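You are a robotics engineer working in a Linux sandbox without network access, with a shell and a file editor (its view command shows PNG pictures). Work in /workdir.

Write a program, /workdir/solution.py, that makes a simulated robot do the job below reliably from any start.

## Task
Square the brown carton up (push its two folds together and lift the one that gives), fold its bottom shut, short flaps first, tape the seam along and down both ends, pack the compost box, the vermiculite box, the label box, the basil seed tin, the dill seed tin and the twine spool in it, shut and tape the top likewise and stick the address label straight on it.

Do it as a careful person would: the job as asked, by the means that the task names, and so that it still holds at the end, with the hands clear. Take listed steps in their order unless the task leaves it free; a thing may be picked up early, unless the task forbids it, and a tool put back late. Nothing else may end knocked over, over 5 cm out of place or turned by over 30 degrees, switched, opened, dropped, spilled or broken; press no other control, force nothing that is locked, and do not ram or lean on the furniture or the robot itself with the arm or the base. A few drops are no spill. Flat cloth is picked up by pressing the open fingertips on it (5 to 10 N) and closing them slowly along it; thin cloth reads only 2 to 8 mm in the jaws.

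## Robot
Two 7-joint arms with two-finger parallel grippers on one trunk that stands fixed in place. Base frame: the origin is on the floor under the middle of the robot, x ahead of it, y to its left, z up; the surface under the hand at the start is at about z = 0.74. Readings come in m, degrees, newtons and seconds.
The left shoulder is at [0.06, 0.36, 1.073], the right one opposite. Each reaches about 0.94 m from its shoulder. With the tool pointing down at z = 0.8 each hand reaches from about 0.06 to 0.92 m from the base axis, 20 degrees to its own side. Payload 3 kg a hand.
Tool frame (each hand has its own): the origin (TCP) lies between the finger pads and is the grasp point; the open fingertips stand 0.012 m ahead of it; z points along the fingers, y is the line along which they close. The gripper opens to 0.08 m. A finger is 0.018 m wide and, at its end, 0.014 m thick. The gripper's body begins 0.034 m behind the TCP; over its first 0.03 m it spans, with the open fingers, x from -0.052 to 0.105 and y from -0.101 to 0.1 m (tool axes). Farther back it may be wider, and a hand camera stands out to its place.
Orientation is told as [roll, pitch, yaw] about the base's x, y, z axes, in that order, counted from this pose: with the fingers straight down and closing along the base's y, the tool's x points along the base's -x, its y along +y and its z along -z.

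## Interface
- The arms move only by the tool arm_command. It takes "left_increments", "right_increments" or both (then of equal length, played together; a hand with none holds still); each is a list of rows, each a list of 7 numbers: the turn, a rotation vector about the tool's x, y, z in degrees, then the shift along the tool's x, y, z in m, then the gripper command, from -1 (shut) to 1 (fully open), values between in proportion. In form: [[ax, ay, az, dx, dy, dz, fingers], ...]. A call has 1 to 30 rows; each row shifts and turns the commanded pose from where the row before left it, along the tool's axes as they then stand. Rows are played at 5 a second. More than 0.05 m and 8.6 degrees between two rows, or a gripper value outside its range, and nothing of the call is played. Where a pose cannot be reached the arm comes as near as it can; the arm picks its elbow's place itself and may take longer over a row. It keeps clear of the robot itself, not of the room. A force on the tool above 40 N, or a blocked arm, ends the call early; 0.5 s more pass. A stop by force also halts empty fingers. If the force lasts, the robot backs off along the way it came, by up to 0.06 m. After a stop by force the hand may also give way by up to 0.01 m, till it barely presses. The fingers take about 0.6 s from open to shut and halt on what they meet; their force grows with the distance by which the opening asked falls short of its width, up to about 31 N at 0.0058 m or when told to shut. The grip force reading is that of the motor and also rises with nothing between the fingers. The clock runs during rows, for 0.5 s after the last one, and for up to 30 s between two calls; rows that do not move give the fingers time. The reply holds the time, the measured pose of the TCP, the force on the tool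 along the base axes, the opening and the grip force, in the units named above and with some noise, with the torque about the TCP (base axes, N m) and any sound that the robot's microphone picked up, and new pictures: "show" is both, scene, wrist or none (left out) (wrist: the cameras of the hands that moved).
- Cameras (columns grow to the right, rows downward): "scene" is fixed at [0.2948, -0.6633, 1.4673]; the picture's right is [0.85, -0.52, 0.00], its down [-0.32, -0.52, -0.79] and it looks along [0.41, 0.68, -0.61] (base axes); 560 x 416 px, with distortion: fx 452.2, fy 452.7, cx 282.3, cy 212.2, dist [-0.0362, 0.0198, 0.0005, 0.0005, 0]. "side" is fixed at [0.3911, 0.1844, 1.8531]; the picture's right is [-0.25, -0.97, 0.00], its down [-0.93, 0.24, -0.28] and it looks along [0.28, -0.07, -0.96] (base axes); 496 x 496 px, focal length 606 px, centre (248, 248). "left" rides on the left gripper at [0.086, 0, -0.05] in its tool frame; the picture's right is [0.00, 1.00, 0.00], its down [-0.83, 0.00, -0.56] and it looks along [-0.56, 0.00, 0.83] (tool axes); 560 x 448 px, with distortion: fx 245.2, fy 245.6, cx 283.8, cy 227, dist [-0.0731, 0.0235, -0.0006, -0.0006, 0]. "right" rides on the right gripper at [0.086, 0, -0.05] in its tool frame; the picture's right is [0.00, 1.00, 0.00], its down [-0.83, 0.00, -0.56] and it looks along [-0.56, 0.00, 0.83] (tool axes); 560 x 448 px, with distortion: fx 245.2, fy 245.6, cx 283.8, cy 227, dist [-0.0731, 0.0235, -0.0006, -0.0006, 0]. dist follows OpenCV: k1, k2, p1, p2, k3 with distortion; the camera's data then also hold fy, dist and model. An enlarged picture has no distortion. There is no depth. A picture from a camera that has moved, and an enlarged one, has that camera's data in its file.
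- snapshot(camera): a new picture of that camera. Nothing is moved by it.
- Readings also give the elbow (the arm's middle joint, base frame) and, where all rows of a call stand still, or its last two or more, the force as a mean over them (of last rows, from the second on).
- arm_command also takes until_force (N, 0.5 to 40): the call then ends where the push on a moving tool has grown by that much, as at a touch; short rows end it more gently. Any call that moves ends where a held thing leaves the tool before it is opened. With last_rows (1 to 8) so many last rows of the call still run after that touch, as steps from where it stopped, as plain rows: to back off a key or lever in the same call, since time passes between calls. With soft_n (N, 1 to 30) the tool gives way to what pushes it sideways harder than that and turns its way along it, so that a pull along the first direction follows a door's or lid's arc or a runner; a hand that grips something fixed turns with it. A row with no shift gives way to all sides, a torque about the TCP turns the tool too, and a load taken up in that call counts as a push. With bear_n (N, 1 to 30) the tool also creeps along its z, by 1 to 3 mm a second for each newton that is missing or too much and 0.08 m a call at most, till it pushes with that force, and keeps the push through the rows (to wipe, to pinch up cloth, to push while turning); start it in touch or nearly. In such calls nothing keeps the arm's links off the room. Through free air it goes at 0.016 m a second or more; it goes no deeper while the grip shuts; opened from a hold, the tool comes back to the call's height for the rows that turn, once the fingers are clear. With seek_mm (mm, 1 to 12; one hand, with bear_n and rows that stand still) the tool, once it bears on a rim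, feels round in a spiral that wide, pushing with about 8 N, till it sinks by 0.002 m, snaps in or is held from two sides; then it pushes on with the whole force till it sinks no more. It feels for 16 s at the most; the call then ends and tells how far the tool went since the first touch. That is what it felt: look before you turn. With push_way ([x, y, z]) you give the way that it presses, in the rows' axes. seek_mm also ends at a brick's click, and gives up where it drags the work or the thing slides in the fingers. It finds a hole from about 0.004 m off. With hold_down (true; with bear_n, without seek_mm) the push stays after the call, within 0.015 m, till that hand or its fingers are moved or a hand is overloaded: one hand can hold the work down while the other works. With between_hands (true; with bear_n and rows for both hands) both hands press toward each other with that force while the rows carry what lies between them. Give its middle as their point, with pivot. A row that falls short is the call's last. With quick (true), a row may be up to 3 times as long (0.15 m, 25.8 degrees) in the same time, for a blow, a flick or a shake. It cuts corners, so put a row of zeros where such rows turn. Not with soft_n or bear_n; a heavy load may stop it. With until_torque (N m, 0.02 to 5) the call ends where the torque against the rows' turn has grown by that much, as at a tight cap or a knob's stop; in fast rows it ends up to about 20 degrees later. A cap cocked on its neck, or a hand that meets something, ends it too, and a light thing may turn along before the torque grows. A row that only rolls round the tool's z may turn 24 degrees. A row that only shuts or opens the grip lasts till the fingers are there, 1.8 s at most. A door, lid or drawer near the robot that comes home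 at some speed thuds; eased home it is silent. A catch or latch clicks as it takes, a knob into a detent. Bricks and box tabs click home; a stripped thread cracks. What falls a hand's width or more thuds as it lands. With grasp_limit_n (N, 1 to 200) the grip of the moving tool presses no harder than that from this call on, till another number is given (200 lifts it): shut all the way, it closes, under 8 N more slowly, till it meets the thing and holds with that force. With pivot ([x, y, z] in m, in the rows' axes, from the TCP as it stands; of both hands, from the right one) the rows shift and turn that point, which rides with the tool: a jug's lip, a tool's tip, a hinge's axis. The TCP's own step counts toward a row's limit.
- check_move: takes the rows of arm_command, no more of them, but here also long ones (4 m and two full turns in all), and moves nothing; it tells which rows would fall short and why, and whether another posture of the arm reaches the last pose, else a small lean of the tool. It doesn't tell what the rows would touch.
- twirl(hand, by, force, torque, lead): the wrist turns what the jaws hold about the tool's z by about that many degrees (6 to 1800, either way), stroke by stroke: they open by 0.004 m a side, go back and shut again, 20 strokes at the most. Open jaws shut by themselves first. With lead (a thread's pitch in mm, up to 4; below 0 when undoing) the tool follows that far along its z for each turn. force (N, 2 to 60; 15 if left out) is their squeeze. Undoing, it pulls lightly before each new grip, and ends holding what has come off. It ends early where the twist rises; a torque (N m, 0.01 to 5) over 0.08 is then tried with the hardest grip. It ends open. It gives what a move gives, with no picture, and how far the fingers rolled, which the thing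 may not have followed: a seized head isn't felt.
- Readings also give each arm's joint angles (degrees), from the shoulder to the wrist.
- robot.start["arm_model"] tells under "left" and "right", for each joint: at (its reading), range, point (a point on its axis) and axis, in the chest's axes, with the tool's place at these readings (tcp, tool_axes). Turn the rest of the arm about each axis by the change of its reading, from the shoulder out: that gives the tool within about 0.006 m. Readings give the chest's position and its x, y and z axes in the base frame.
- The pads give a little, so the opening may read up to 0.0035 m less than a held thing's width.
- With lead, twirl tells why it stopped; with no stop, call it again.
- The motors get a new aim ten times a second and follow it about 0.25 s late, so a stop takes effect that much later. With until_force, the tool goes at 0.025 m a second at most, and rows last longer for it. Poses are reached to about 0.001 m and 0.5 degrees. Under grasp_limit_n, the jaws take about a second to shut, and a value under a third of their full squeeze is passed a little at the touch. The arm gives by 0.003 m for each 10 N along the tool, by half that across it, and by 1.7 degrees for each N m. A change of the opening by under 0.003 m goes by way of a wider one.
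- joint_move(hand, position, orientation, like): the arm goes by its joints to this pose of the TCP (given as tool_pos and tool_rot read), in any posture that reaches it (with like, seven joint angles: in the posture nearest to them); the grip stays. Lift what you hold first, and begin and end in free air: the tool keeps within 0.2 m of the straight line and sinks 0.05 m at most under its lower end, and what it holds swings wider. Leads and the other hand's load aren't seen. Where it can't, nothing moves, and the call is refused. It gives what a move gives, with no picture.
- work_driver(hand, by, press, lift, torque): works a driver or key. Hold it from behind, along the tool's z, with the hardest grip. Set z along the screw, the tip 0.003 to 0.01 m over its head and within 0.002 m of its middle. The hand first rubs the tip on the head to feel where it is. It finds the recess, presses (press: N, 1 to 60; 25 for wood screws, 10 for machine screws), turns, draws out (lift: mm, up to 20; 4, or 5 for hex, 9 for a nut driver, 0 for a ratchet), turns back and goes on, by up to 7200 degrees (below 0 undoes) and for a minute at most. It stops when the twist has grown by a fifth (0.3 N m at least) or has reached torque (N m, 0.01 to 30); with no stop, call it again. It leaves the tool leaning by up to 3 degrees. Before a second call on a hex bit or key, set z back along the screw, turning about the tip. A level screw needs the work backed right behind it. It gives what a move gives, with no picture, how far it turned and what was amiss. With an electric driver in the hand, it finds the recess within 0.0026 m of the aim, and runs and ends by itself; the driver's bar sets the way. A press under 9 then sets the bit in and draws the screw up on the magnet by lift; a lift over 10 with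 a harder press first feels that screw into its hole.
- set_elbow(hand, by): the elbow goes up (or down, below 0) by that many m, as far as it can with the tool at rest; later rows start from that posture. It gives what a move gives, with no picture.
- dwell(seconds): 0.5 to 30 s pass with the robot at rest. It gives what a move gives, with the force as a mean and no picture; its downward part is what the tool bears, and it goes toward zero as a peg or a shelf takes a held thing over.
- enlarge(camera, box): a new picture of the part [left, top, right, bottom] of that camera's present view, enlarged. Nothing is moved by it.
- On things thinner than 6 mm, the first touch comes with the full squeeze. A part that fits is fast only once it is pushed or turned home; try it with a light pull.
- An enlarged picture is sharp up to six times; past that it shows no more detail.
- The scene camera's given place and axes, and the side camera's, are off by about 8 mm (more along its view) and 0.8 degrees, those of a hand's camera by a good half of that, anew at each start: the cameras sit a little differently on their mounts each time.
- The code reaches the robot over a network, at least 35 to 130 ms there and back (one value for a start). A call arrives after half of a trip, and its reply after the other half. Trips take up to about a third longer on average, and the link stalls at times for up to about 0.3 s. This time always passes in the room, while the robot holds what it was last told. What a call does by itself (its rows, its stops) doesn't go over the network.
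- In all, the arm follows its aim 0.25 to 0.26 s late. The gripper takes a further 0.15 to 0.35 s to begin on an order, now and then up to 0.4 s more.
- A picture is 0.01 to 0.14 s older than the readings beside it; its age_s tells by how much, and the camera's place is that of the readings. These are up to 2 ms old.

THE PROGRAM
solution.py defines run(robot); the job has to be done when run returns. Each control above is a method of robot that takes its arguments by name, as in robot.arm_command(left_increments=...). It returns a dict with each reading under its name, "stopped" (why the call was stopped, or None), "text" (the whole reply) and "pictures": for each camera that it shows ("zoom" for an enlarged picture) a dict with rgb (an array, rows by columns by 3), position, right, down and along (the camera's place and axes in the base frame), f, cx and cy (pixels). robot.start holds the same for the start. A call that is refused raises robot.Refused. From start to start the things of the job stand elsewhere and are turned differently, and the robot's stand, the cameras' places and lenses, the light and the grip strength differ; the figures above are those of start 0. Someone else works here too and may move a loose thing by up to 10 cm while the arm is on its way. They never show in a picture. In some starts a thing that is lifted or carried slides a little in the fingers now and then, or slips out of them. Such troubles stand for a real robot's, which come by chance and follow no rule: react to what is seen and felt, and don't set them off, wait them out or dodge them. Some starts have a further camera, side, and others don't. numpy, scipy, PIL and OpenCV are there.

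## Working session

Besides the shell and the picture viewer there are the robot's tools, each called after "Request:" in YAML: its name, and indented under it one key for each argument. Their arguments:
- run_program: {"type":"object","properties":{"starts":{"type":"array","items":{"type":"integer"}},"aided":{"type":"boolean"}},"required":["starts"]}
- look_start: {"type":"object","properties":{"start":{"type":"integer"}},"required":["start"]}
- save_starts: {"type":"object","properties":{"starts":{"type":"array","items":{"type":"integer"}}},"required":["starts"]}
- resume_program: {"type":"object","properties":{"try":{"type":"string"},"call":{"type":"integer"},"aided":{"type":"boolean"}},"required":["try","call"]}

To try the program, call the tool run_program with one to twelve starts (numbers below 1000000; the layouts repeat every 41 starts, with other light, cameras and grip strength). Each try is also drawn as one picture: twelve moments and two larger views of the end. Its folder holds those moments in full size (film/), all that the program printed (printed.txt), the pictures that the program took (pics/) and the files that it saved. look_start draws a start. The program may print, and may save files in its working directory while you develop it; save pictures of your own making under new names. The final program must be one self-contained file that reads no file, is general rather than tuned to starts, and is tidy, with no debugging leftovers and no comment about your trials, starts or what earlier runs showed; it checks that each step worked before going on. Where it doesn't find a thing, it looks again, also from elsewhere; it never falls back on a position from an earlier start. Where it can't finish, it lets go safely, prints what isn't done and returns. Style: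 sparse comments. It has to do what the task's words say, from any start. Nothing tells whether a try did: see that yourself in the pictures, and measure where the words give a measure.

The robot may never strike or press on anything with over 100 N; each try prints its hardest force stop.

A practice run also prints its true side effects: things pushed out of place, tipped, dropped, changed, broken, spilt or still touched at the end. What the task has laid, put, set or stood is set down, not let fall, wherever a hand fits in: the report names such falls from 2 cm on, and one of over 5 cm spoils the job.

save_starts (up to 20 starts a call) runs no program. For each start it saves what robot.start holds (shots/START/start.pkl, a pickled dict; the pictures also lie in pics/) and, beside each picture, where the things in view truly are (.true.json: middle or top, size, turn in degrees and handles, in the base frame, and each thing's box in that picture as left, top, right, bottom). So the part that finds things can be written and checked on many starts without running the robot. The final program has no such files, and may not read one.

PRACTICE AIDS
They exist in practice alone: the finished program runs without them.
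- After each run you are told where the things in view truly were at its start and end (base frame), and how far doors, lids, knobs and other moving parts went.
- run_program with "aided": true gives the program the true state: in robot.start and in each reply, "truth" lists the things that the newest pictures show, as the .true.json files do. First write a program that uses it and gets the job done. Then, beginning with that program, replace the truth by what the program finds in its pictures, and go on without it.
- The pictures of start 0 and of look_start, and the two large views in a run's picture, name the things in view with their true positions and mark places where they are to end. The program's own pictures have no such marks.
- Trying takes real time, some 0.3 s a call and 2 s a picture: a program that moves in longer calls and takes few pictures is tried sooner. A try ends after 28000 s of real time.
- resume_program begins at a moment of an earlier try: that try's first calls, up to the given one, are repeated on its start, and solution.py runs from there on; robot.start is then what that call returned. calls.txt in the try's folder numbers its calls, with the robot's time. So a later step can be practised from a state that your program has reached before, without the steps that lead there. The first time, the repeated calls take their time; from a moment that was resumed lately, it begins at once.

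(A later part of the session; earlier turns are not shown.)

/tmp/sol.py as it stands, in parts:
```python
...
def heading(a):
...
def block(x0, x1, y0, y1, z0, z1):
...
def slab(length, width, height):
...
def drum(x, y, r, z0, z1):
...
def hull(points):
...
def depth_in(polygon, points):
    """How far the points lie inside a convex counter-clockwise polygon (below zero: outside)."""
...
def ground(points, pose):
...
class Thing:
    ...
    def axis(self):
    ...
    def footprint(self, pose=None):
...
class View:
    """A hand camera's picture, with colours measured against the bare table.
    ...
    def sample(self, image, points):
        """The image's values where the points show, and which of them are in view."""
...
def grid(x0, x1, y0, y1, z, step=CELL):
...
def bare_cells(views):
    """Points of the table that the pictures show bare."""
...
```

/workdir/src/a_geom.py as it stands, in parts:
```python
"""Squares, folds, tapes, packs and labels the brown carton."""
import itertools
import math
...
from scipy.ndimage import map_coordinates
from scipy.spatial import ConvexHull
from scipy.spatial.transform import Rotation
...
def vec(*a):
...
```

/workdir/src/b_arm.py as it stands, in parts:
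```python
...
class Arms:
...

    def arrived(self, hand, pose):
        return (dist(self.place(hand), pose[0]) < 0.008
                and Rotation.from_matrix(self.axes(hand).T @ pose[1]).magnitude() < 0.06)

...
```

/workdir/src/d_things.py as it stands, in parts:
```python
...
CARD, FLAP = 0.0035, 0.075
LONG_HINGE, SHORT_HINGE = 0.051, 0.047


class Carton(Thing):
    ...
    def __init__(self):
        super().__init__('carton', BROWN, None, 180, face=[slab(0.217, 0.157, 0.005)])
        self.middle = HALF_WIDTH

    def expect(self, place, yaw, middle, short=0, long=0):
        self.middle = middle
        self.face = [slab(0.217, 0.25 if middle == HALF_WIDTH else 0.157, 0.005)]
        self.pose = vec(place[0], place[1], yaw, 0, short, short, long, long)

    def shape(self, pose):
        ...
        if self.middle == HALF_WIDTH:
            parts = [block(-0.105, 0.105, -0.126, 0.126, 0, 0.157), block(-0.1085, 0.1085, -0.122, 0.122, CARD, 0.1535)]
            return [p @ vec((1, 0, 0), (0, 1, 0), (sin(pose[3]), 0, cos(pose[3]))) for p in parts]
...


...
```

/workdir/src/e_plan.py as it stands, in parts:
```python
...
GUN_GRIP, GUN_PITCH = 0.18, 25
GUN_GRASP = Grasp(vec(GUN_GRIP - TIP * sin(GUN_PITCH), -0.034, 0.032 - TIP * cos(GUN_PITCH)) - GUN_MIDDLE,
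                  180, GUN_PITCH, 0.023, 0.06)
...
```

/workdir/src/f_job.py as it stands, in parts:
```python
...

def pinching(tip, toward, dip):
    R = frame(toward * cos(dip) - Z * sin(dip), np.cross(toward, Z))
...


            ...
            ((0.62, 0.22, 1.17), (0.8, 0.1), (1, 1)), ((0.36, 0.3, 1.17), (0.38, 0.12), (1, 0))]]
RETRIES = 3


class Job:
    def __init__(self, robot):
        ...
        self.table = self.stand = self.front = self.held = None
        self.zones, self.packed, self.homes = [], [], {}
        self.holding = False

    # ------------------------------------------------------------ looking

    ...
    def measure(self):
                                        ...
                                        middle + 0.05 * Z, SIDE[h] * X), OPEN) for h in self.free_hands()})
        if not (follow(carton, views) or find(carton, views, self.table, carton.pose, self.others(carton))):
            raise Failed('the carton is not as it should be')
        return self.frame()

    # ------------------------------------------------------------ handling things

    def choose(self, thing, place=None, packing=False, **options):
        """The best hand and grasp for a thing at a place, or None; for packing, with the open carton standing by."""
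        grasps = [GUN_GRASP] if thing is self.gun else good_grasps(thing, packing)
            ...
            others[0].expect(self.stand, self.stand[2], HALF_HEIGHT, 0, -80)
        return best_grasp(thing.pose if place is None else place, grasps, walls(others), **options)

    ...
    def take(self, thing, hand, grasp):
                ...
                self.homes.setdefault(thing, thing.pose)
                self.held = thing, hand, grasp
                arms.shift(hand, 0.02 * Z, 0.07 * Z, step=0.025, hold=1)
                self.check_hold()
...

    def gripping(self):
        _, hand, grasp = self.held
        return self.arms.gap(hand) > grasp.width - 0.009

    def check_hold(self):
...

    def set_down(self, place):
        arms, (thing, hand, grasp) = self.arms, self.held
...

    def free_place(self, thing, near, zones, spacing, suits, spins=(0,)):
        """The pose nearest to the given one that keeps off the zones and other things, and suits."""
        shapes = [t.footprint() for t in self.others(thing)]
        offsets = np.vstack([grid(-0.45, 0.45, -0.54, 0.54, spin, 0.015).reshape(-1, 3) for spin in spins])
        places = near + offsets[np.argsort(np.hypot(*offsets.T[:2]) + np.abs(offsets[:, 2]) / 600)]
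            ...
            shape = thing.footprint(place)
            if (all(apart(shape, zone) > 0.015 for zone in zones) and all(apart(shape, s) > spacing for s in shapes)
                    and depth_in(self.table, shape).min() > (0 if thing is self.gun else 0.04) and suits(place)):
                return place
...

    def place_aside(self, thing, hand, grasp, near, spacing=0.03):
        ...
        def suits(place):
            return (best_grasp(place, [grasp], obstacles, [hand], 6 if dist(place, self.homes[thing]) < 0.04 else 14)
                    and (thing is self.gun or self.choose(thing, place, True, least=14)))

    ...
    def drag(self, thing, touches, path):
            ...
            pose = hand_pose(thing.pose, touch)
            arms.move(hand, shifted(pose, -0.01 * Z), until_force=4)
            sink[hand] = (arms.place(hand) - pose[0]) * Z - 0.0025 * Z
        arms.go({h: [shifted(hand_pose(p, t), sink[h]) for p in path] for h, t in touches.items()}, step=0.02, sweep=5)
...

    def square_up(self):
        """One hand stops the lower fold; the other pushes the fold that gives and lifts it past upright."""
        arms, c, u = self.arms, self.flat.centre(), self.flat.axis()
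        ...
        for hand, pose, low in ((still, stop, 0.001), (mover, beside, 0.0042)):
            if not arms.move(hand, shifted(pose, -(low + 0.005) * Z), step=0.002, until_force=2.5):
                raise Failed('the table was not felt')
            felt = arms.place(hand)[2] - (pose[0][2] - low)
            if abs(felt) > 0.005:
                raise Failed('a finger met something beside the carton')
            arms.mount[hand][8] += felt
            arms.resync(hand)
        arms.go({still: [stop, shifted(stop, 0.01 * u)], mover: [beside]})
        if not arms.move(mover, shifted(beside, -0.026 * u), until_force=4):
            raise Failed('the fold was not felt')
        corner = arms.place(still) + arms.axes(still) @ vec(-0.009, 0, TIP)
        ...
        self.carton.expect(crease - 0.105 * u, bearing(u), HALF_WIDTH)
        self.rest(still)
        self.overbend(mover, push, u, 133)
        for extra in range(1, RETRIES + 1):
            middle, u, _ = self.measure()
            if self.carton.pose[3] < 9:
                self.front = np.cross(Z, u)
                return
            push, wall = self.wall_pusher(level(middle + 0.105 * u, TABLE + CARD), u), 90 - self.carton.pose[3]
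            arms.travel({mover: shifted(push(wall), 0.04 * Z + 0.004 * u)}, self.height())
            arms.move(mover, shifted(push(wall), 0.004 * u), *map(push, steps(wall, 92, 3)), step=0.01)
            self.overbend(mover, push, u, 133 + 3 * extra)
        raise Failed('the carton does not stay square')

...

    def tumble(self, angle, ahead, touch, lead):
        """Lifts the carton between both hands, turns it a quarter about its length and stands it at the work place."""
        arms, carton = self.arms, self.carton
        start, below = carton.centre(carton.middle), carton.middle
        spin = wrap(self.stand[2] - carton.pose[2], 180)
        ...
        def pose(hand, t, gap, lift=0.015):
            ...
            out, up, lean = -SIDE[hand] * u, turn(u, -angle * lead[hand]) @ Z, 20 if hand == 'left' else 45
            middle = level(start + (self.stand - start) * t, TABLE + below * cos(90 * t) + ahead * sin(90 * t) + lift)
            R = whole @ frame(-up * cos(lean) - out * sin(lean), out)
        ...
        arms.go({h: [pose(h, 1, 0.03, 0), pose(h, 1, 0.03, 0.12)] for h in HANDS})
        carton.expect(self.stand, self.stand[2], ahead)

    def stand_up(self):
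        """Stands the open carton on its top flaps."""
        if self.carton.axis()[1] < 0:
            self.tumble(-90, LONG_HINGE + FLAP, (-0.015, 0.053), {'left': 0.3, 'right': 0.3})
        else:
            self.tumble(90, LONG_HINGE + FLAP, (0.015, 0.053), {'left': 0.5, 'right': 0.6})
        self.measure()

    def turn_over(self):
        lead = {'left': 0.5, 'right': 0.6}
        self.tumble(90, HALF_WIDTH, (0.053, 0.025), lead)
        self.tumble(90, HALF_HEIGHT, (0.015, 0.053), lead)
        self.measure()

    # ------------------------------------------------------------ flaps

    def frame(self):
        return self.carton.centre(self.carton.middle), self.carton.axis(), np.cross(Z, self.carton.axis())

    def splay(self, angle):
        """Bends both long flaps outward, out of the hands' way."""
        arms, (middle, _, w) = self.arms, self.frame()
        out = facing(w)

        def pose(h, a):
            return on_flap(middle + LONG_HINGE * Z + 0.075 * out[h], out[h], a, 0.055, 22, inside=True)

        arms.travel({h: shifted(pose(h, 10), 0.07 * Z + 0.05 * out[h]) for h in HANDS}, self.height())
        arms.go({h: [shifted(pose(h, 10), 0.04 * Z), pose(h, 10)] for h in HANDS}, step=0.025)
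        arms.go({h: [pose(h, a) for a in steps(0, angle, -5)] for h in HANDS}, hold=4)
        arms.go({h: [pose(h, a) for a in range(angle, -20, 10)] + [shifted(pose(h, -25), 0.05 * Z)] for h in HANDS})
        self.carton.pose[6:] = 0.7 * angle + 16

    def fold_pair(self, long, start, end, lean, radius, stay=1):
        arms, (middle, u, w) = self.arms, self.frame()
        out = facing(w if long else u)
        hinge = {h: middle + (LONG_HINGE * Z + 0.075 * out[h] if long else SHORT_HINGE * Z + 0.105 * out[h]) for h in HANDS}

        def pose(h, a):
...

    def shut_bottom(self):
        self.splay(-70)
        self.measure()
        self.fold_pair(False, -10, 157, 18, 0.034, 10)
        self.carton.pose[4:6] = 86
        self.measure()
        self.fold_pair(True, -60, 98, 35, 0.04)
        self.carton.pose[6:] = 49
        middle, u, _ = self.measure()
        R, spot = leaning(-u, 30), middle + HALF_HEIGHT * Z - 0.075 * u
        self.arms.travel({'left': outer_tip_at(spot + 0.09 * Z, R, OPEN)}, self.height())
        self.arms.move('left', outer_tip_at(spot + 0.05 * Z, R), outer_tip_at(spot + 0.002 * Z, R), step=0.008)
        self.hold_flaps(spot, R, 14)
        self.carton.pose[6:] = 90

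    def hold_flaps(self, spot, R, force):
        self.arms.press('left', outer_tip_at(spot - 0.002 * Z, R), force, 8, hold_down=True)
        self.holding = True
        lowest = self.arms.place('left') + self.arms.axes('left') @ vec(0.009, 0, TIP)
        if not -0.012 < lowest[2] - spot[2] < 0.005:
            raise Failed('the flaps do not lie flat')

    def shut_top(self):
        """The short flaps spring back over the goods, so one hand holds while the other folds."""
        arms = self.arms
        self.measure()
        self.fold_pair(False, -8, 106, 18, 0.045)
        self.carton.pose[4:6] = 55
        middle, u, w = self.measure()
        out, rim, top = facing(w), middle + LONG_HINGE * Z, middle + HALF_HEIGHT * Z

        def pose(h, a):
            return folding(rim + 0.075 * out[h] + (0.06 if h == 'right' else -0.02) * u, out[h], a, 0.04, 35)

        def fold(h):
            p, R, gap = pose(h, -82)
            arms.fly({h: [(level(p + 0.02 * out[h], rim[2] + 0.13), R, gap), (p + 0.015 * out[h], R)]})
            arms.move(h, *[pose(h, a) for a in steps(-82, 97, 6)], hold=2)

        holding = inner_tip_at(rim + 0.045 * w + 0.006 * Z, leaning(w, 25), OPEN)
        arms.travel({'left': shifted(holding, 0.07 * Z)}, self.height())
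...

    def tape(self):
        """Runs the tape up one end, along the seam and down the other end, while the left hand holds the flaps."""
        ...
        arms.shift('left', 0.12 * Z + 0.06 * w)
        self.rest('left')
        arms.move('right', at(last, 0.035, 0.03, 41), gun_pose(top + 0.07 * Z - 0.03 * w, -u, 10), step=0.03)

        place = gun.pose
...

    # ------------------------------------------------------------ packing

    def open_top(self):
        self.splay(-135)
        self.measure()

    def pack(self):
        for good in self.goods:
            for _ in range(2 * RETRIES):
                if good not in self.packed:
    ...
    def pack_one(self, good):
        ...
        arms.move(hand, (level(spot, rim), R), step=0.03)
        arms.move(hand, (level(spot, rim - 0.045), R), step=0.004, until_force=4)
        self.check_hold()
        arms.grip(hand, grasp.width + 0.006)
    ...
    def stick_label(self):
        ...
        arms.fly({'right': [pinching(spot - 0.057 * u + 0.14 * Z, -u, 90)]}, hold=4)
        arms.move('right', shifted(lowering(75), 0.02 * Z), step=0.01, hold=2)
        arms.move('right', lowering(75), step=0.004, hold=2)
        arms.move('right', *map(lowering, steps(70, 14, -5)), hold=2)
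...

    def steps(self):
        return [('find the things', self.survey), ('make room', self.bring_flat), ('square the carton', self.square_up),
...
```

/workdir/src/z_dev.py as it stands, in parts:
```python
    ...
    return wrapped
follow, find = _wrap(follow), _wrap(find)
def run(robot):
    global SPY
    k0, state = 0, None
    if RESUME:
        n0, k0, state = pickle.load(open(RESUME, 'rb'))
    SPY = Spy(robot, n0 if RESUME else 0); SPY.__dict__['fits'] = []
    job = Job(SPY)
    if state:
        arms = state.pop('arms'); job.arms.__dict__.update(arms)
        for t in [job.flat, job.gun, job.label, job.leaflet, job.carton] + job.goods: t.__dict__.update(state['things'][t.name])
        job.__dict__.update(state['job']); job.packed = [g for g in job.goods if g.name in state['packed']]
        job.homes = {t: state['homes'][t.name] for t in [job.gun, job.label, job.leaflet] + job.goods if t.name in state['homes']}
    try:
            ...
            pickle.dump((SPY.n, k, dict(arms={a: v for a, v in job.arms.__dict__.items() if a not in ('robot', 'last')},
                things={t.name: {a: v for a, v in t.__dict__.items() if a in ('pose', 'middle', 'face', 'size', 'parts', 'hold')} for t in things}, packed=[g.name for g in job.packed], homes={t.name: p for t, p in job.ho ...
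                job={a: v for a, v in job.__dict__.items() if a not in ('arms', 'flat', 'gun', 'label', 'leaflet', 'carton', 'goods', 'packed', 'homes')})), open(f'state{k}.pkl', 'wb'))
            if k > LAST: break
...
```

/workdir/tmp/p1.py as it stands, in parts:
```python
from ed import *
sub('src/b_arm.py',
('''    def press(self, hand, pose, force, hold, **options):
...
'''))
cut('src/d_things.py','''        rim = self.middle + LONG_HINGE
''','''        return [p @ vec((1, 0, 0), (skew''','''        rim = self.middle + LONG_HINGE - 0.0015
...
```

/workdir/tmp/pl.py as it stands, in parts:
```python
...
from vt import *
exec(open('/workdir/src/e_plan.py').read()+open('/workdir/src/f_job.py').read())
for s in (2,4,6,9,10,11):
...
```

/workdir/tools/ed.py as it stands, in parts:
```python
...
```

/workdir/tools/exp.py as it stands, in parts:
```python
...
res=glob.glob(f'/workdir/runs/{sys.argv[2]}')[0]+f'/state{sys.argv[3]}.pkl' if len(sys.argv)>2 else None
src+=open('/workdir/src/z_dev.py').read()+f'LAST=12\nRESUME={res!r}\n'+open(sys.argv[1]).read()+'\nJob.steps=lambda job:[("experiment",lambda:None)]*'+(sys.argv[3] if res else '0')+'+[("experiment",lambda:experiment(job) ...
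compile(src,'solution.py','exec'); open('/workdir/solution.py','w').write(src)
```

```bash
cd /workdir; cat > tmp/p2.py <<'E'
from ed import *
sub('src/d_things.py',
('''        super().__init__('carton', BROWN, None, 180, face=[slab(0.217, 0.157, 0.005)])
        self.middle = HALF_WIDTH

    def expect(self, place, yaw, middle, short=0, long=0):
        self.middle = middle
        self.face = [slab(0.217, 0.25 if middle == HALF_WIDTH else 0.157, 0.005)]
        self.pose = vec(place[0], place[1], yaw, 0, short, short, long, long)
''','''        super().__init__('carton', BROWN, None, 180, face=[slab(0.217, 0.157, 0.005)])
        self.middle, self.bottom = HALF_WIDTH, ON_FLAPS

    def expect(self, place, yaw, middle, short=0, long=0):
        """The height of its middle tells how it stands: on its side, on its top flaps or on its bottom."""
        self.middle = middle
        self.pose = vec(place[0], place[1], yaw, 0, short, short, long, long)
'''),
('''block(-0.105, 0.105, -0.126, 0.126, 0, 0.157), block(-0.1085, 0.1085, -0.122, 0.122, CARD, 0.1535)]''',
'''block(-0.105, 0.105, -self.bottom, ON_FLAPS, 0, 0.157),
                     block(-0.1085, 0.1085, 0.004 - self.bottom, 0.122, CARD, 0.1535)]'''),
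('''LONG_HINGE, SHORT_HINGE = 0.051, 0.047
''','''LONG_HINGE, SHORT_HINGE = 0.051, 0.047
ON_FLAPS = LONG_HINGE + FLAP
'''))
sub('src/f_job.py',
('''def pinching(tip''','''def seating(slip):
    """The gun's turn and shift in the tool frame, from its nod and sway (degrees) and its slide (mm) in the jaws."""
    return Rotation.from_rotvec(np.radians(slip[:2]) @ GUN_AXES[1:]).as_matrix(), slip[2] / 1000 * GUN_AXES[0]


def hub_slip(view, p, R):
    """How the gun lies in the jaws, by the outline of its red hub."""
    ring = drum(0.1036 - GUN_GRIP, 0.026, 0.036, -0.021, -0.021)[::2] @ GUN_AXES

    def pixels(slip):
        Q, shift = seating(slip)
        return view.pixels(p + (ring + shift) @ (R @ Q).T)

    red = view.tone[..., 0] + view.tone[..., 1]
    inner, seen = view.sample(red, p + (ring + ring.mean(0)) / 2 @ R.T)
    mask = cv2.morphologyEx((red > 0.7 * np.median(inner[seen])).astype(np.uint8), cv2.MORPH_OPEN, np.ones((7, 7)))
    outlines = cv2.findContours(mask, cv2.RETR_EXTERNAL, cv2.CHAIN_APPROX_NONE)[0]
    centre = tuple(pixels(np.zeros(3)).mean(0))
    outline = max(outlines, key=lambda c: cv2.pointPolygonTest(c, centre, True))
    used = pixels(np.zeros(3))[:, 1] > 45
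    found = least_squares(lambda slip: [cv2.pointPolygonTest(outline, tuple(at), True) for at in pixels(slip - 1)[used]],
                          np.ones(3), loss='soft_l1', diff_step=0.02)
    return found.x - 1 if np.median(np.abs(found.fun)) < 5 else np.full(3, np.inf)


def pinching(tip'''),
('''        self.holding = False

    # ------------------------------------------------------------ looking''','''        self.slip = self.first_slip = np.zeros(3)
        self.holding = None

    # ------------------------------------------------------------ looking'''),
('''        if not (follow(carton, views) or find(carton, views, self.table, carton.pose, self.others(carton))):
            raise Failed('the carton is not as it should be')
        return self.frame()
''','''        expected = carton.pose
        for long in (expected[6:], -73, -35, 0, 25, 50, 90):
            carton.pose = np.r_[expected[:6], np.zeros(2) + long]
            if follow(carton, views) or find(carton, views, self.table, expected, self.others(carton), 2.5):
                break
        else:
            carton.pose = expected
            raise Failed('the carton is not as it should be')
        self.views = views
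        if carton.middle != HALF_WIDTH and dist(carton.pose[:2], self.stand[:2]) + abs(carton.pose[2] - self.stand[2]) / 400 > 0.04:
            self.tumble(0, carton.middle, (0, 0.02))
            self.measure()
        return self.frame()
'''),
('''        return best_grasp(thing.pose if place is None else place, grasps, walls(others), **options)''',
'''        return best_grasp(thing.pose if place is None else place, grasps, walls(others), hands or self.free_hands(), least)'''),
('''packing=False, **options):
        """The best hand''','''packing=False, hands=None, least=6):
        """The best hand'''),
('''                self.held = thing, hand, grasp
''','''                self.held, self.slip = (thing, hand, grasp), np.zeros(3)
                if thing is self.gun:
                    self.first_slip = hub_slip(self.view(hand), arms.place(hand), arms.axes(hand))
'''),
('''        return self.arms.gap(hand) > grasp.width - 0.009
''','''        return self.arms.opening[hand] == SHUT and self.arms.gap(hand) > grasp.width - 0.009
'''),
('''(all(apart(shape, zone) > 0.015 for zone in zones) and all(apart(shape, s) > spacing for s in shapes)
                    and depth_in(self.table, shape).min() > (0 if thing is self.gun else 0.04) and suits(place)):''',
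'''(all(apart(shape, zone) > 0.02 for zone in zones) and all(apart(shape, s) > spacing for s in shapes)
                    and depth_in(self.table, shape).min() > inset and suits(place)):'''),
('''        offsets = np.vstack([grid(-0.45''','''        inset = min(0.045, depth_in(self.table, thing.footprint(self.homes.get(thing))).min() - 0.001)
        offsets = np.vstack([grid(-0.45'''),
('''                    and (thing is self.gun or self.choose(thing, place, True, least=14)))''',
'''                    and (self.choose(thing, place, hands=['right']) if thing is self.gun
                         else self.choose(thing, place, True, HANDS, 14)))'''),
('''            arms.move(hand, shifted(pose, -0.01 * Z), until_force=4)
''','''            arms.touch(hand, pose, -0.01 * Z, 4, 0.02)
'''),
('''            if not arms.move(hand, shifted(pose, -(low + 0.005) * Z), step=0.002, until_force=2.5):
                raise Failed('the table was not felt')
            felt = arms.place(hand)[2] - (pose[0][2] - low)
            if abs(felt) > 0.005:
                raise Failed('a finger met something beside the carton')
            arms.mount[hand][8] += felt
''','''            beyond = arms.touch(hand, shifted(pose, -low * Z), -0.005 * Z, 2.5, 0.002)
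            if abs(beyond) > 0.005:
                raise Failed('the table was not felt beside the carton')
            arms.mount[hand][8] -= beyond
'''),
('''        if not arms.move(mover, shifted(beside, -0.026 * u), until_force=4):
''','''        if abs(arms.touch(mover, shifted(beside, -0.014 * u), -0.012 * u, 4, 0.02)) > 0.012:
'''),
('''        arms.move(hand, (level(spot, rim - 0.045), R), step=0.004, until_force=4)
''','''        arms.touch(hand, (level(spot, rim - 0.037), R), -0.008 * Z, 4)
'''))
cut('src/f_job.py','''    def set_down(self, place):''','''    def free_place(''','''    def check_seat(self):
        """Notes how the gun has turned and slid in the jaws since it was gripped."""
        arms, hand = self.arms, self.held[1]
        self.check_hold()
        slip = hub_slip(self.view(hand), arms.place(hand), arms.axes(hand))
        if np.isfinite([slip, self.first_slip]).all():
            self.slip = slip - self.first_slip

    def seated(self, pose):
        Q, shift = seating(self.slip)
        return pose[0] - pose[1] @ shift, pose[1] @ Q.T

    def set_down(self, place):
        arms, (thing, hand, grasp) = self.arms, self.held
        down = self.seated(hand_pose(place, grasp))
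        if thing is self.gun and arms.axes(hand)[2, 2] > -0.7:
            middle, u, _ = self.frame()
            arms.steer(hand, [gun_pose(middle + 0.21 * u + 0.16 * Z, -u, -10), shifted(down, 0.28 * Z)], [down], 0)
        arms.travel({hand: shifted(down, 0.06 * Z)}, self.height())
        if thing is self.gun:
            self.check_seat()
            down = self.seated(hand_pose(place, grasp))
        arms.move(hand, shifted(down, 0.025 * Z), step=0.02, hold=1)
        if arms.touch(hand, down, -0.006 * Z, 4) < -0.018:
            raise Failed(f'something is in the way of the {thing.name}')
        self.check_hold()
        arms.grip(hand, grasp.opening, 3)
        thing.pose, self.held = place, None
        arms.shift(hand, 0.02 * Z, 0.07 * Z, hold=1)
        self.locate(thing, hand, [self.view(hand)])

''')
sub('src/f_job.py',
('''        self.rest(still)
        self.overbend(mover, push, u, 133)
        for extra in range(1, RETRIES + 1):
            middle, u, _ = self.measure()
''','''        self.rest(still)
        self.overbend(mover, push, u, 133)

    def square_up(self):
        arms = self.arms
        if self.carton.pose is None:
            self.bring_flat()
            self.open_flat()
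        for extra in range(1, RETRIES + 1):
            middle, u, _ = self.measure()
            mover = 'right' if u[1] < 0 else 'left'
'''),
('''    def square_up(self):
        """One hand stops''','''    def open_flat(self):
        """One hand stops'''),
('''    def tumble(self, angle, ahead, touch, lead):
        """Lifts the carton between both hands, turns it a quarter about its length and stands it at the work place."""
        arms, carton = self.arms, self.carton
''','''    def tumble(self, angle, ahead, touch, lead=(0.5, 0.6)):
        """Lifts the carton between both hands, turns it about its length and stands it at the work place."""
        arms, carton, lead = self.arms, self.carton, dict(zip(HANDS, lead))
'''),
('''TABLE + below * cos(90 * t) + ahead * sin(90 * t) + lift)''','''TABLE + below * cos(angle * t) + ahead * abs(sin(angle * t)) + lift)'''),
('''        carton.expect(self.stand, self.stand[2], ahead)
''','''        carton.expect(self.stand, self.stand[2], ahead, *(() if angle else carton.pose[[4, 6]]))
'''))
cut('src/f_job.py','''    def stand_up(self):''','''    # ------------------------------------------------------------ flaps''','''    def stand_up(self):
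        """Stands the open carton on its top flaps."""
        if self.carton.middle == HALF_WIDTH:
            if self.carton.axis()[1] < 0:
                self.tumble(-90, ON_FLAPS, (-0.015, 0.053), (0.3, 0.3))
            else:
                self.tumble(90, ON_FLAPS, (0.015, 0.053))
            self.measure()

    def turn_over(self):
        self.carton.bottom = HALF_HEIGHT
        for below, ahead, touch in ((ON_FLAPS, HALF_WIDTH, (0.053, 0.025)), (HALF_WIDTH, HALF_HEIGHT, (0.015, 0.053))):
            if self.carton.middle == below:
                self.tumble(90, ahead, touch)
                self.measure()

''')
cut('src/f_job.py','''    def splay(self, angle):''','''    def fold_pair(''','''    def splay(self, angle):
        """Bends both long flaps outward, out of the hands' way."""
        arms, (middle, u, w) = self.arms, self.frame()
        out, start = facing(w), max(0, *self.carton.pose[6:]) + 10

        def pose(h, a):
            hinge = middle + LONG_HINGE * Z + 0.075 * out[h] + 0.02 * np.cross(Z, out[h]) * (start > 20)
            return on_flap(hinge, out[h], a, 0.055, 22, inside=True)

        arms.travel({h: shifted(pose(h, start), 0.07 * Z + 0.05 * out[h]) for h in HANDS}, self.height())
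        arms.go({h: [shifted(pose(h, start), 0.04 * Z), pose(h, start)] for h in HANDS}, step=0.025)
        arms.go({h: [pose(h, a) for a in steps(start - 10, angle, -5)] for h in HANDS}, hold=4)
        arms.go({h: [pose(h, a) for a in range(angle, -20, 10)] + [shifted(pose(h, -25), 0.05 * Z)] for h in HANDS})
        self.carton.pose[6:] = sprung = 0.6 * angle + 8
        self.measure()
        if max(self.carton.pose[6:]) > sprung + 15:
            raise Failed('the long flaps do not stay out of the way')

''')
cut('src/f_job.py','''    def shut_bottom(self):''','''        out, rim, top = facing(w)''','''    def shut_bottom(self):
        if min(self.carton.pose[6:]) < 30:
            self.splay(-70)
            self.fold_pair(False, -10, 157, 18, 0.034, 12)
            self.carton.pose[4:6] = 87
            self.measure()
            self.fold_pair(True, -60, 98, 35, 0.04)
            self.carton.pose[6:] = 48
            self.measure()
        if min(self.carton.pose[6:]) < 30:
            raise Failed('the long flaps did not fold')
        self.press_shut()

    def press_shut(self):
        middle, u, _ = self.frame()
        R, spot = leaning(-u, 30), middle + HALF_HEIGHT * Z - 0.075 * u
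        self.arms.travel({'left': outer_tip_at(spot + 0.09 * Z, R, OPEN)}, self.height())
        self.arms.move('left', outer_tip_at(spot + 0.05 * Z, R), outer_tip_at(spot + 0.002 * Z, R), step=0.008)
        self.hold_flaps(spot, R, 14, 'seam')

    def hold_flaps(self, spot, R, force, where):
        self.arms.press('left', outer_tip_at(spot - 0.002 * Z, R), force, 8, hold_down=True)
        lowest = self.arms.place('left') + self.arms.axes('left') @ vec(0.009, 0, TIP)
        if not -0.012 < lowest[2] - spot[2] < 0.005:
            raise Failed('the flaps do not lie flat')
        self.holding = where
        self.carton.pose[4:] = 90

    def shut_top(self):
        """The short flaps spring back over the goods, so one hand holds while the other folds."""
        arms = self.arms
        self.measure()
        if min(self.carton.pose[6:]) > 45:
            self.press_shut()
            return
        self.open_top()
        self.fold_pair(False, -8, 106, 18, 0.045)
        self.carton.pose[4:6] = 53
        middle, u, w = self.measure()
''')
sub('src/f_job.py',
('''        self.hold_flaps(spot, R, 14)
        arms.shift('right', 0.03 * Z, 0.15 * Z + 0.1 * u)
        self.carton.pose[4:] = 90
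''','''        self.hold_flaps(spot, R, 14, 'seam')
        arms.shift('right', 0.03 * Z, 0.15 * Z + 0.1 * u)
'''),
('''        self.splay(-135)
        self.measure()
''','''        if max(self.carton.pose[6:]) > -58:
            self.splay(-135)
'''),
('''        self.rest('left')

        def end(ahead''','''        self.rest('left')

        def end(ahead'''),
('''        arms.move('right', shifted(lowering(75), 0.02 * Z), step=0.01, hold=2)
''','''        self.look({'left': looking(spot - 0.26 * u + 0.24 * Z, spot - 0.057 * u + 0.07 * Z, w)})
        arms.move('right', shifted(lowering(75), 0.02 * Z), step=0.01, hold=2)
'''))
cut('src/f_job.py','''    def tape(self):''','''    # ------------------------------------------------------------ packing''','''    def seal(self, shut):
        if not self.holding:
            shut()
        for _ in range(RETRIES + 1):
            choice = self.choose(self.gun, least=2)
            if choice and self.take(self.gun, *choice):
                break
        else:
            raise Failed('the tape gun could not be gripped')
        self.tape()
        place = self.gun.pose
        if self.packed:
            self.zones = [ground(PEEL_ZONE, self.label.pose)]
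            place = self.place_aside(*self.held, self.homes[self.gun], 0.006)
        self.set_down(place)
        self.rest('right')
        self.measure()
        if min(self.carton.pose[6:]) < 78 or not self.tape_shows():
            raise Failed('the tape does not hold all along')

    def tape(self):
        """Runs the tape up one end, along the seam and down the other end, while the left hand holds the flaps."""
        arms, (middle, u, w) = self.arms, self.frame()
        top = middle + HALF_HEIGHT * Z
        first, last = top + HALF_LENGTH * u, top - HALF_LENGTH * u

        def at(edge, ahead, up, tilt):
            return self.seated(gun_pose(edge - ahead * u + up * Z, -u, tilt))

        def roll(edge, *points, **options):
            arms.move('right', *[at(edge, *p) for p in points], **options)
            self.check_hold()
            return arms.heard

        arms.shift('right', 0.16 * Z)
        self.check_seat()
        arms.steer('right', [at(first, -0.08, 0.06, -20), at(first, -0.07, 0, -28)],
                   [at(first, -0.03, -TAIL, -28), at(first, -0.012, 0.012, -28), at(first, 0.07, 0.012, -10),
                    at(first, 0.14, 0.012, 15), at(last, 0, 0.012, 40), at(last, 0.012, 0, 60),
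                    at(last, 0.012, -TAIL, 60), at(last, 0.012, -TAIL, 40)], -125)
        self.check_seat()
        if np.abs(self.slip / (14, 6, 22)).max() > 1:
            raise Failed('the tape gun has slid in the jaws')
        roll(first, (-0.028, -TAIL, -28), step=0.02, hold=2)
        beyond = arms.touch('right', at(first, -0.012, -TAIL, -28), -0.016 * u, 2, 0.002)
        if abs(beyond) > 0.012:
            raise Failed('the roller did not meet the carton')
        first, last = first - beyond * u, last - beyond * u
        heard = roll(first, (-0.006, -TAIL, -28), step=0.003, hold=3) + roll(first, (-0.006, -0.006, -28), step=0.005, hold=2)
        if 'rip' not in heard:
            raise Failed('the tape did not take on the end')
        roll(first, (-0.009, 0.002, -28), (-0.009, 0.009, -25), (-0.005, 0.015, -20), (0.002, 0.015, -15),
             (0.005, 0.0105, -15), step=0.004, sweep=2.5)
        arms.press('right', arms.aim['right'], 6, 3)
        arms.press('right', shifted(arms.aim['right'], -0.06 * u), 6, 2, step=0.004)
        if 'rip' not in arms.heard or 'snap' in arms.heard:
            raise Failed('the tape did not take on the flaps')
        if self.holding == 'seam':
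            self.hold_aside()
        tilt = -15
        for ahead, next_tilt in ((0.09, -8), (0.12, 2), (0.15, 14), (0.18, 26), (0.21, 38)):
            up = arms.place('right')[2] - at(first, 0, 0, tilt)[0][2]
            tilt = next_tilt
            arms.press('right', at(first, ahead, up, tilt), 6, 3, step=0.006, sweep=2)
            self.check_hold()
            if not arms.arrived('right', at(first, ahead, 0.012, tilt), 0.014):
                raise Failed('the roller did not follow the seam')
        roll(last, (0.002, 0.011, 45), (0.008, 0.008, 52), (0.0115, 0.001, 60), (0.0105, -0.008, 65), (0.008, -0.012, 65),
             (0.007, -0.03, 65), (0.007, -TAIL, 65), step=0.004, sweep=2, hold=2)
        for ahead, tilt in ((0.0125, 55), (0.013, 45), (0.0125, 41), (0.014, 37), (0.015, 33)):
            if 'snap' in roll(last, (ahead, -TAIL, tilt), step=0.006, sweep=2, hold=2):
                break
        roll(last, (0.035, -TAIL, 41), step=0.01)
        self.release_flaps()
        arms.move('right', at(last, 0.035, 0.03, 41), gun_pose(top + 0.07 * Z - 0.03 * w, -u, 10), step=0.03)

    def hold_aside(self):
        """Once the tape holds the flaps, the left hand leaves the seam and steadies the carton from its side."""
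        arms, (middle, u, w) = self.arms, self.frame()
        R, spot = leaning(w, 35), middle + HALF_HEIGHT * Z + 0.066 * w
        self.holding = None
        arms.shift('left', 0.02 * Z, step=0.005)
        arms.move('left', *arms.by('left', 0.06 * Z - 0.05 * u),
                  (outer_tip_at(spot + 0.06 * Z + 0.08 * w - 0.15 * u, R)[0], leaning(unit(w - u), 35)),
                  outer_tip_at(spot + 0.05 * Z + 0.04 * w, R), outer_tip_at(spot + 0.006 * Z, R))
        self.hold_flaps(spot, R, 16, 'side')

    def release_flaps(self):
        self.holding = None
        self.arms.shift('left', 0.03 * Z, step=0.01)
        self.arms.shift('left', 0.12 * Z + 0.06 * self.frame()[2])
        self.rest('left')

    def tape_shows(self):
        """Compares the colour on the seam's line with the card's beside it, on top and on both ends."""
        middle, u, w = self.frame()
        top = middle + HALF_HEIGHT * Z
        spots = [(top + a * u, Z) for a in np.linspace(-0.09, 0.09, 7)]
        spots += [(top + k * HALF_LENGTH * u - down * Z, k * u) for k in (1, -1) for down in (0.012, 0.028)]
        shown = []
        for spot, normal in spots:
            found = [view.sample(view.tone[..., 1] - view.tone[..., 0], spot + np.outer((-0.05, -0.007, 0.007, 0.05), w))[0]
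                     for view in self.views if unit(view.eye - spot) @ normal > 0.15]
            shown.append(max([abs(v[1:3].mean() - v[::3].mean()) for v in found], default=1))
        self.shown = shown
        return min(shown) > 0.06

''')
cut('src/f_job.py','''    def steps(self):''',None,'''    # ------------------------------------------------------------ the whole

    def steps(self):
        return [('find the things', self.survey), ('square the carton', self.square_up),
                ('stand it on end', self.stand_up), ('shut and tape its bottom', lambda: self.seal(self.shut_bottom)),
                ('turn it over', self.turn_over), ('pack the goods', self.pack),
                ('shut and tape its top', lambda: self.seal(self.shut_top)), ('stick the label on', self.stick_label),
                ('put things back', self.put_back)]

    def let_go(self):
        """After a mishap: lifts the hands, and sets down or looks for what was held."""
        arms = self.arms
        for hand in self.free_hands():
            arms.resync(hand)
            push = arms.force(hand)
            arms.shift(hand, 0.008 * unit(push) * (dist(push) > 5) + 0.01 * Z, 0.1 * Z, step=0.02)
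        if self.held:
            thing, hand, grasp = self.held
            if self.gripping():
                self.set_down(self.place_aside(thing, hand, grasp, thing.pose, 0))
            else:
                self.held = None
                arms.grip(hand, OPEN, 2)
                if dist(arms.place(hand)[:2], hand_pose(thing.pose, grasp)[0][:2]) > 0.05:
                    thing.pose = vec(*arms.place(hand)[:2], thing.pose[2])
                self.locate(thing, hand)
        self.rest(*self.free_hands())

    def attempt(self, step):
        for tries in range(2 * RETRIES):
            try:
                if tries:
                    self.let_go()
                    if self.carton.pose is not None and not self.holding:
                        self.measure()
                return step()
            except Failed as trouble:
                print(f'Trouble: {trouble}.')
        raise Failed('it did not work out')


def run(robot):
    job = Job(robot)
    steps = job.steps()
    for k, (_, step) in enumerate(steps):
        try:
            job.attempt(step)
        except (Failed, robot.Refused):
            print('Not done: ' + ', '.join(name for name, _ in steps[k:]) + '.')
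            job.holding = None
            with contextlib.suppress(Failed, robot.Refused):
                job.let_go()
            return
    print('The carton is packed, taped and labelled.')
''')
sub('src/f_job.py',
('''    def pack(self):
''','''    def pack(self):
        self.open_top()
'''),
('''RETRIES = 3
''','''RETRIES = 3
TAIL = 0.048
'''),
('''        self.zones, self.packed, self.homes = [], [], {}
''','''        self.zones, self.packed, self.views, self.homes = [], [], [], {}
'''))
sub('src/e_plan.py',('''GUN_GRASP = Grasp(''','''GUN_AXES = vec((-cos(GUN_PITCH), 0, -sin(GUN_PITCH)), (0, -1, 0), (-sin(GUN_PITCH), 0, cos(GUN_PITCH)))
GUN_GRASP = Grasp('''))
sub('src/a_geom.py',('import itertools','import contextlib\nimport itertools'),('from scipy.spatial import ConvexHull','from scipy.optimize import least_squares\nfrom scipy.spatial import ConvexHull'))
sub('src/b_arm.py',('''    def arrived(self, hand, pose):
        return (dist(self.place(hand), pose[0]) < 0.008
                and Rotation.from_matrix(self.axes(hand).T @ pose[1]).magnitude() < 0.06)''','''    def arrived(self, hand, pose, slack=0.008):
        return (dist(self.place(hand), pose[0]) < slack
                and Rotation.from_matrix(self.axes(hand).T @ pose[1]).magnitude() < 7.5 * slack)'''))
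E
PYTHONPATH=tools python3 tmp/p2.py && cat > tmp/t1.py <<'E'
import sys; sys.path.insert(0,'tools')
from ov import *
exec(open('src/f_job.py').read())
pics,fits,mount=loadrun('045_start7'); V=views_of(pics,mount); bare=V[135].bare
for run,m in (('047_start7',mount),('048_start9',loadrun('045_start9')[2])):
  for p in loadrun(run)[0]:
    if p[1]=='right':
        v=View(p[2],m['right'],0.022,bare); R=v.axes.T@CAMERA_AXES.T; pos=v.eye-R@CAMERA-m['right'][6:]
        print(run,hub_slip(v,pos,R))
E
python3 tmp/t1.py
```

```text
047_start7 [ 8.17383061 -1.48010369  1.78873389]
047_start7 [ 7.92135615 -3.81323934  1.55056012]
048_start9 [ 0.69060687 -1.25517777 10.73340221]
048_start9 [-1.2335338  -0.08554499 17.74730476]
048_start9 [-1.18231141 -0.09057851 17.46171132]
```

```bash
cd /workdir; cat > tmp/p3.py <<'E'
from ed import *
cut('src/f_job.py','def hub_slip(','def pinching(','''def hub_slip(view):
    """How the held gun lies in the jaws, by the outline of its red hub; nan if that does not show."""
    red = view.tone[..., 0] + view.tone[..., 1]
    mask = cv2.morphologyEx((red > 0.7 * np.percentile(red[:250, :330], 75)).astype(np.uint8), cv2.MORPH_OPEN, np.ones((7, 7)))
    outlines = cv2.findContours(mask, cv2.RETR_EXTERNAL, cv2.CHAIN_APPROX_NONE)[0]
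    outline = max(outlines, key=cv2.contourArea, default=np.zeros((0, 1, 2), int))[::4]
    outline = outline[view.clear[outline[:, 0, 1], outline[:, 0, 0]] > 0]
    if len(outline) < 40:
        return np.full(3, np.nan)
    flat = cv2.undistortPoints((outline - view.middle) / view.focal, np.eye(3), vec(*view.lens))[:, 0]
    rays = np.c_[flat, np.ones(len(flat))] @ CAMERA_AXES.T

    def misses(slip):
        Q, shift = seating(slip)
        centre, normal = Q @ (vec(0.1036 - GUN_GRIP, 0.026, -0.021) @ GUN_AXES + shift) - CAMERA, Q @ GUN_AXES[2]
        return 1000 * (np.linalg.norm(rays * (centre @ normal / (rays @ normal))[:, None] - centre, axis=1) - 0.036)

    found = least_squares(misses, np.zeros(3), loss='cauchy')
    return found.x if np.median(np.abs(found.fun)) < 1 else np.full(3, np.nan)


''')
sub('src/f_job.py',('hub_slip(self.view(hand), arms.place(hand), arms.axes(hand))\n                arms','hub_slip(self.view(hand))\n                arms'),
('''        arms, hand = self.arms, self.held[1]
        self.check_hold()
        slip = hub_slip(self.view(hand), arms.place(hand), arms.axes(hand))
        if np.isfinite([slip, self.first_slip]).all():
            self.slip = slip - self.first_slip
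''','''        self.check_hold()
        slip = hub_slip(self.view(self.held[1])) - np.nan_to_num(self.first_slip)
        if np.isfinite(slip).all():
            self.slip = slip
'''))
sub('src/z_dev.py',('follow, find = _wrap(follow), _wrap(find)\n','''follow, find = _wrap(follow), _wrap(find)
_hub = hub_slip
def hub_slip(view):
    out = _hub(view); log('    hub', out.round(1), {k: v for k, v in SPY.T.get('red tape gun', {}).items() if k in ('tilt', 'yaw')}); return out
_shows = Job.tape_shows
def _ts(job):
    ok = _shows(job); log('    tape shows', ok, np.round(job.shown, 2)); return ok
Job.tape_shows = _ts
_print = print
def print(*a, **k):
    if 'file' not in k: log('  >>>', *a)
    _print(*a, **k)
'''),
("'middle', 'face',","'middle', 'bottom', 'face',"),("'packed', 'homes')","'packed', 'homes', 'views')"))
E
PYTHONPATH=tools python3 tmp/p3.py; sed -i 's/hub_slip(v,pos,R)/hub_slip(v)/' tmp/t1.py; python3 tmp/t1.py
cat > tools/mklay.py <<'E'
"""layouts for the mock from the truth of shots/N (table from the start pictures)"""
import sys,glob,pickle,os; sys.path.insert(0,'/workdir/tools')
from summ import truth
exec(''.join(open(f).read() for f in sorted(glob.glob('/workdir/src/[a-e]_*.py'))))
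for n in range(41):
    if os.path.exists(f'/workdir/tmp/lays/{n}.pkl') and n not in (1,): continue
    T=truth(n); st=pickle.load(open(f'/workdir/shots/{n}/start.pkl','rb')); L={}
    for k,x in T.items():
        if 'centre' not in x: continue
        p=vec(*x['centre'][:2],x['yaw'])
        if k=='brown carton': p[:2]+=.075*heading(p[2])[:2]; L['flat carton']=p
        elif k=='red tape gun': L['tape gun']=p+(0,0,180)
        elif k=='address label': L[k]=p+(0,0,90)
        elif k=='leaflet' or k.endswith(('box','tin','spool')): L[k]=p
    vs=[]
    for c,p in st['pictures'].items():
        v=View(p,np.zeros(9),.08,None)
        if c not in HANDS: v.clear[3:-3,3:-3]=1
        vs.append(v)
    b=bare_cells(vs); tab=b[hull(b),:2]
    need=['flat carton','tape gun','address label','leaflet']+[g.name for g in make_things()[4]]
    print(n,[k for k in need if k not in L],tab.min(0).round(2),tab.max(0).round(2),round(cv2.contourArea(tab.astype(np.float32)),2))
    if all(k in L for k in need): pickle.dump((L,tab),open(f'/workdir/tmp/lays/{n}.pkl','wb'))
E
python3 - <<'E'
import pickle,sys; sys.path.insert(0,'/workdir/tools')
from summ import truth
import numpy as np, cv2
for n in (2,5):
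    L,t=pickle.load(open(f'/workdir/tmp/lays/{n}.pkl','rb')); T=truth(n); print({k:(np.round(v,2).tolist(),T.get(k,{}).get('yaw')) for k,v in L.items() if k in('leaflet','address label')},cv2.contourArea(t.astype(np.float32)))
E
```

```text
047_start7 [ 6.0880736  -3.06903296 -2.55661172]
047_start7 [ 5.81599904 -5.3359535  -2.78543813]
048_start9 [-16.66532974  -5.15479042  -5.08590003]
048_start9 [nan nan nan]
048_start9 [nan nan nan]
{'address label': ([0.78, -0.3, 12.22], -78.0), 'leaflet': ([0.93, 0.01, 270.43], None)} 1.0130559348406802
{'address label': ([0.85, -0.28, 342.9], -107.0), 'leaflet': ([0.93, 0.05, 269.57], None)} 1.001631970136641
```

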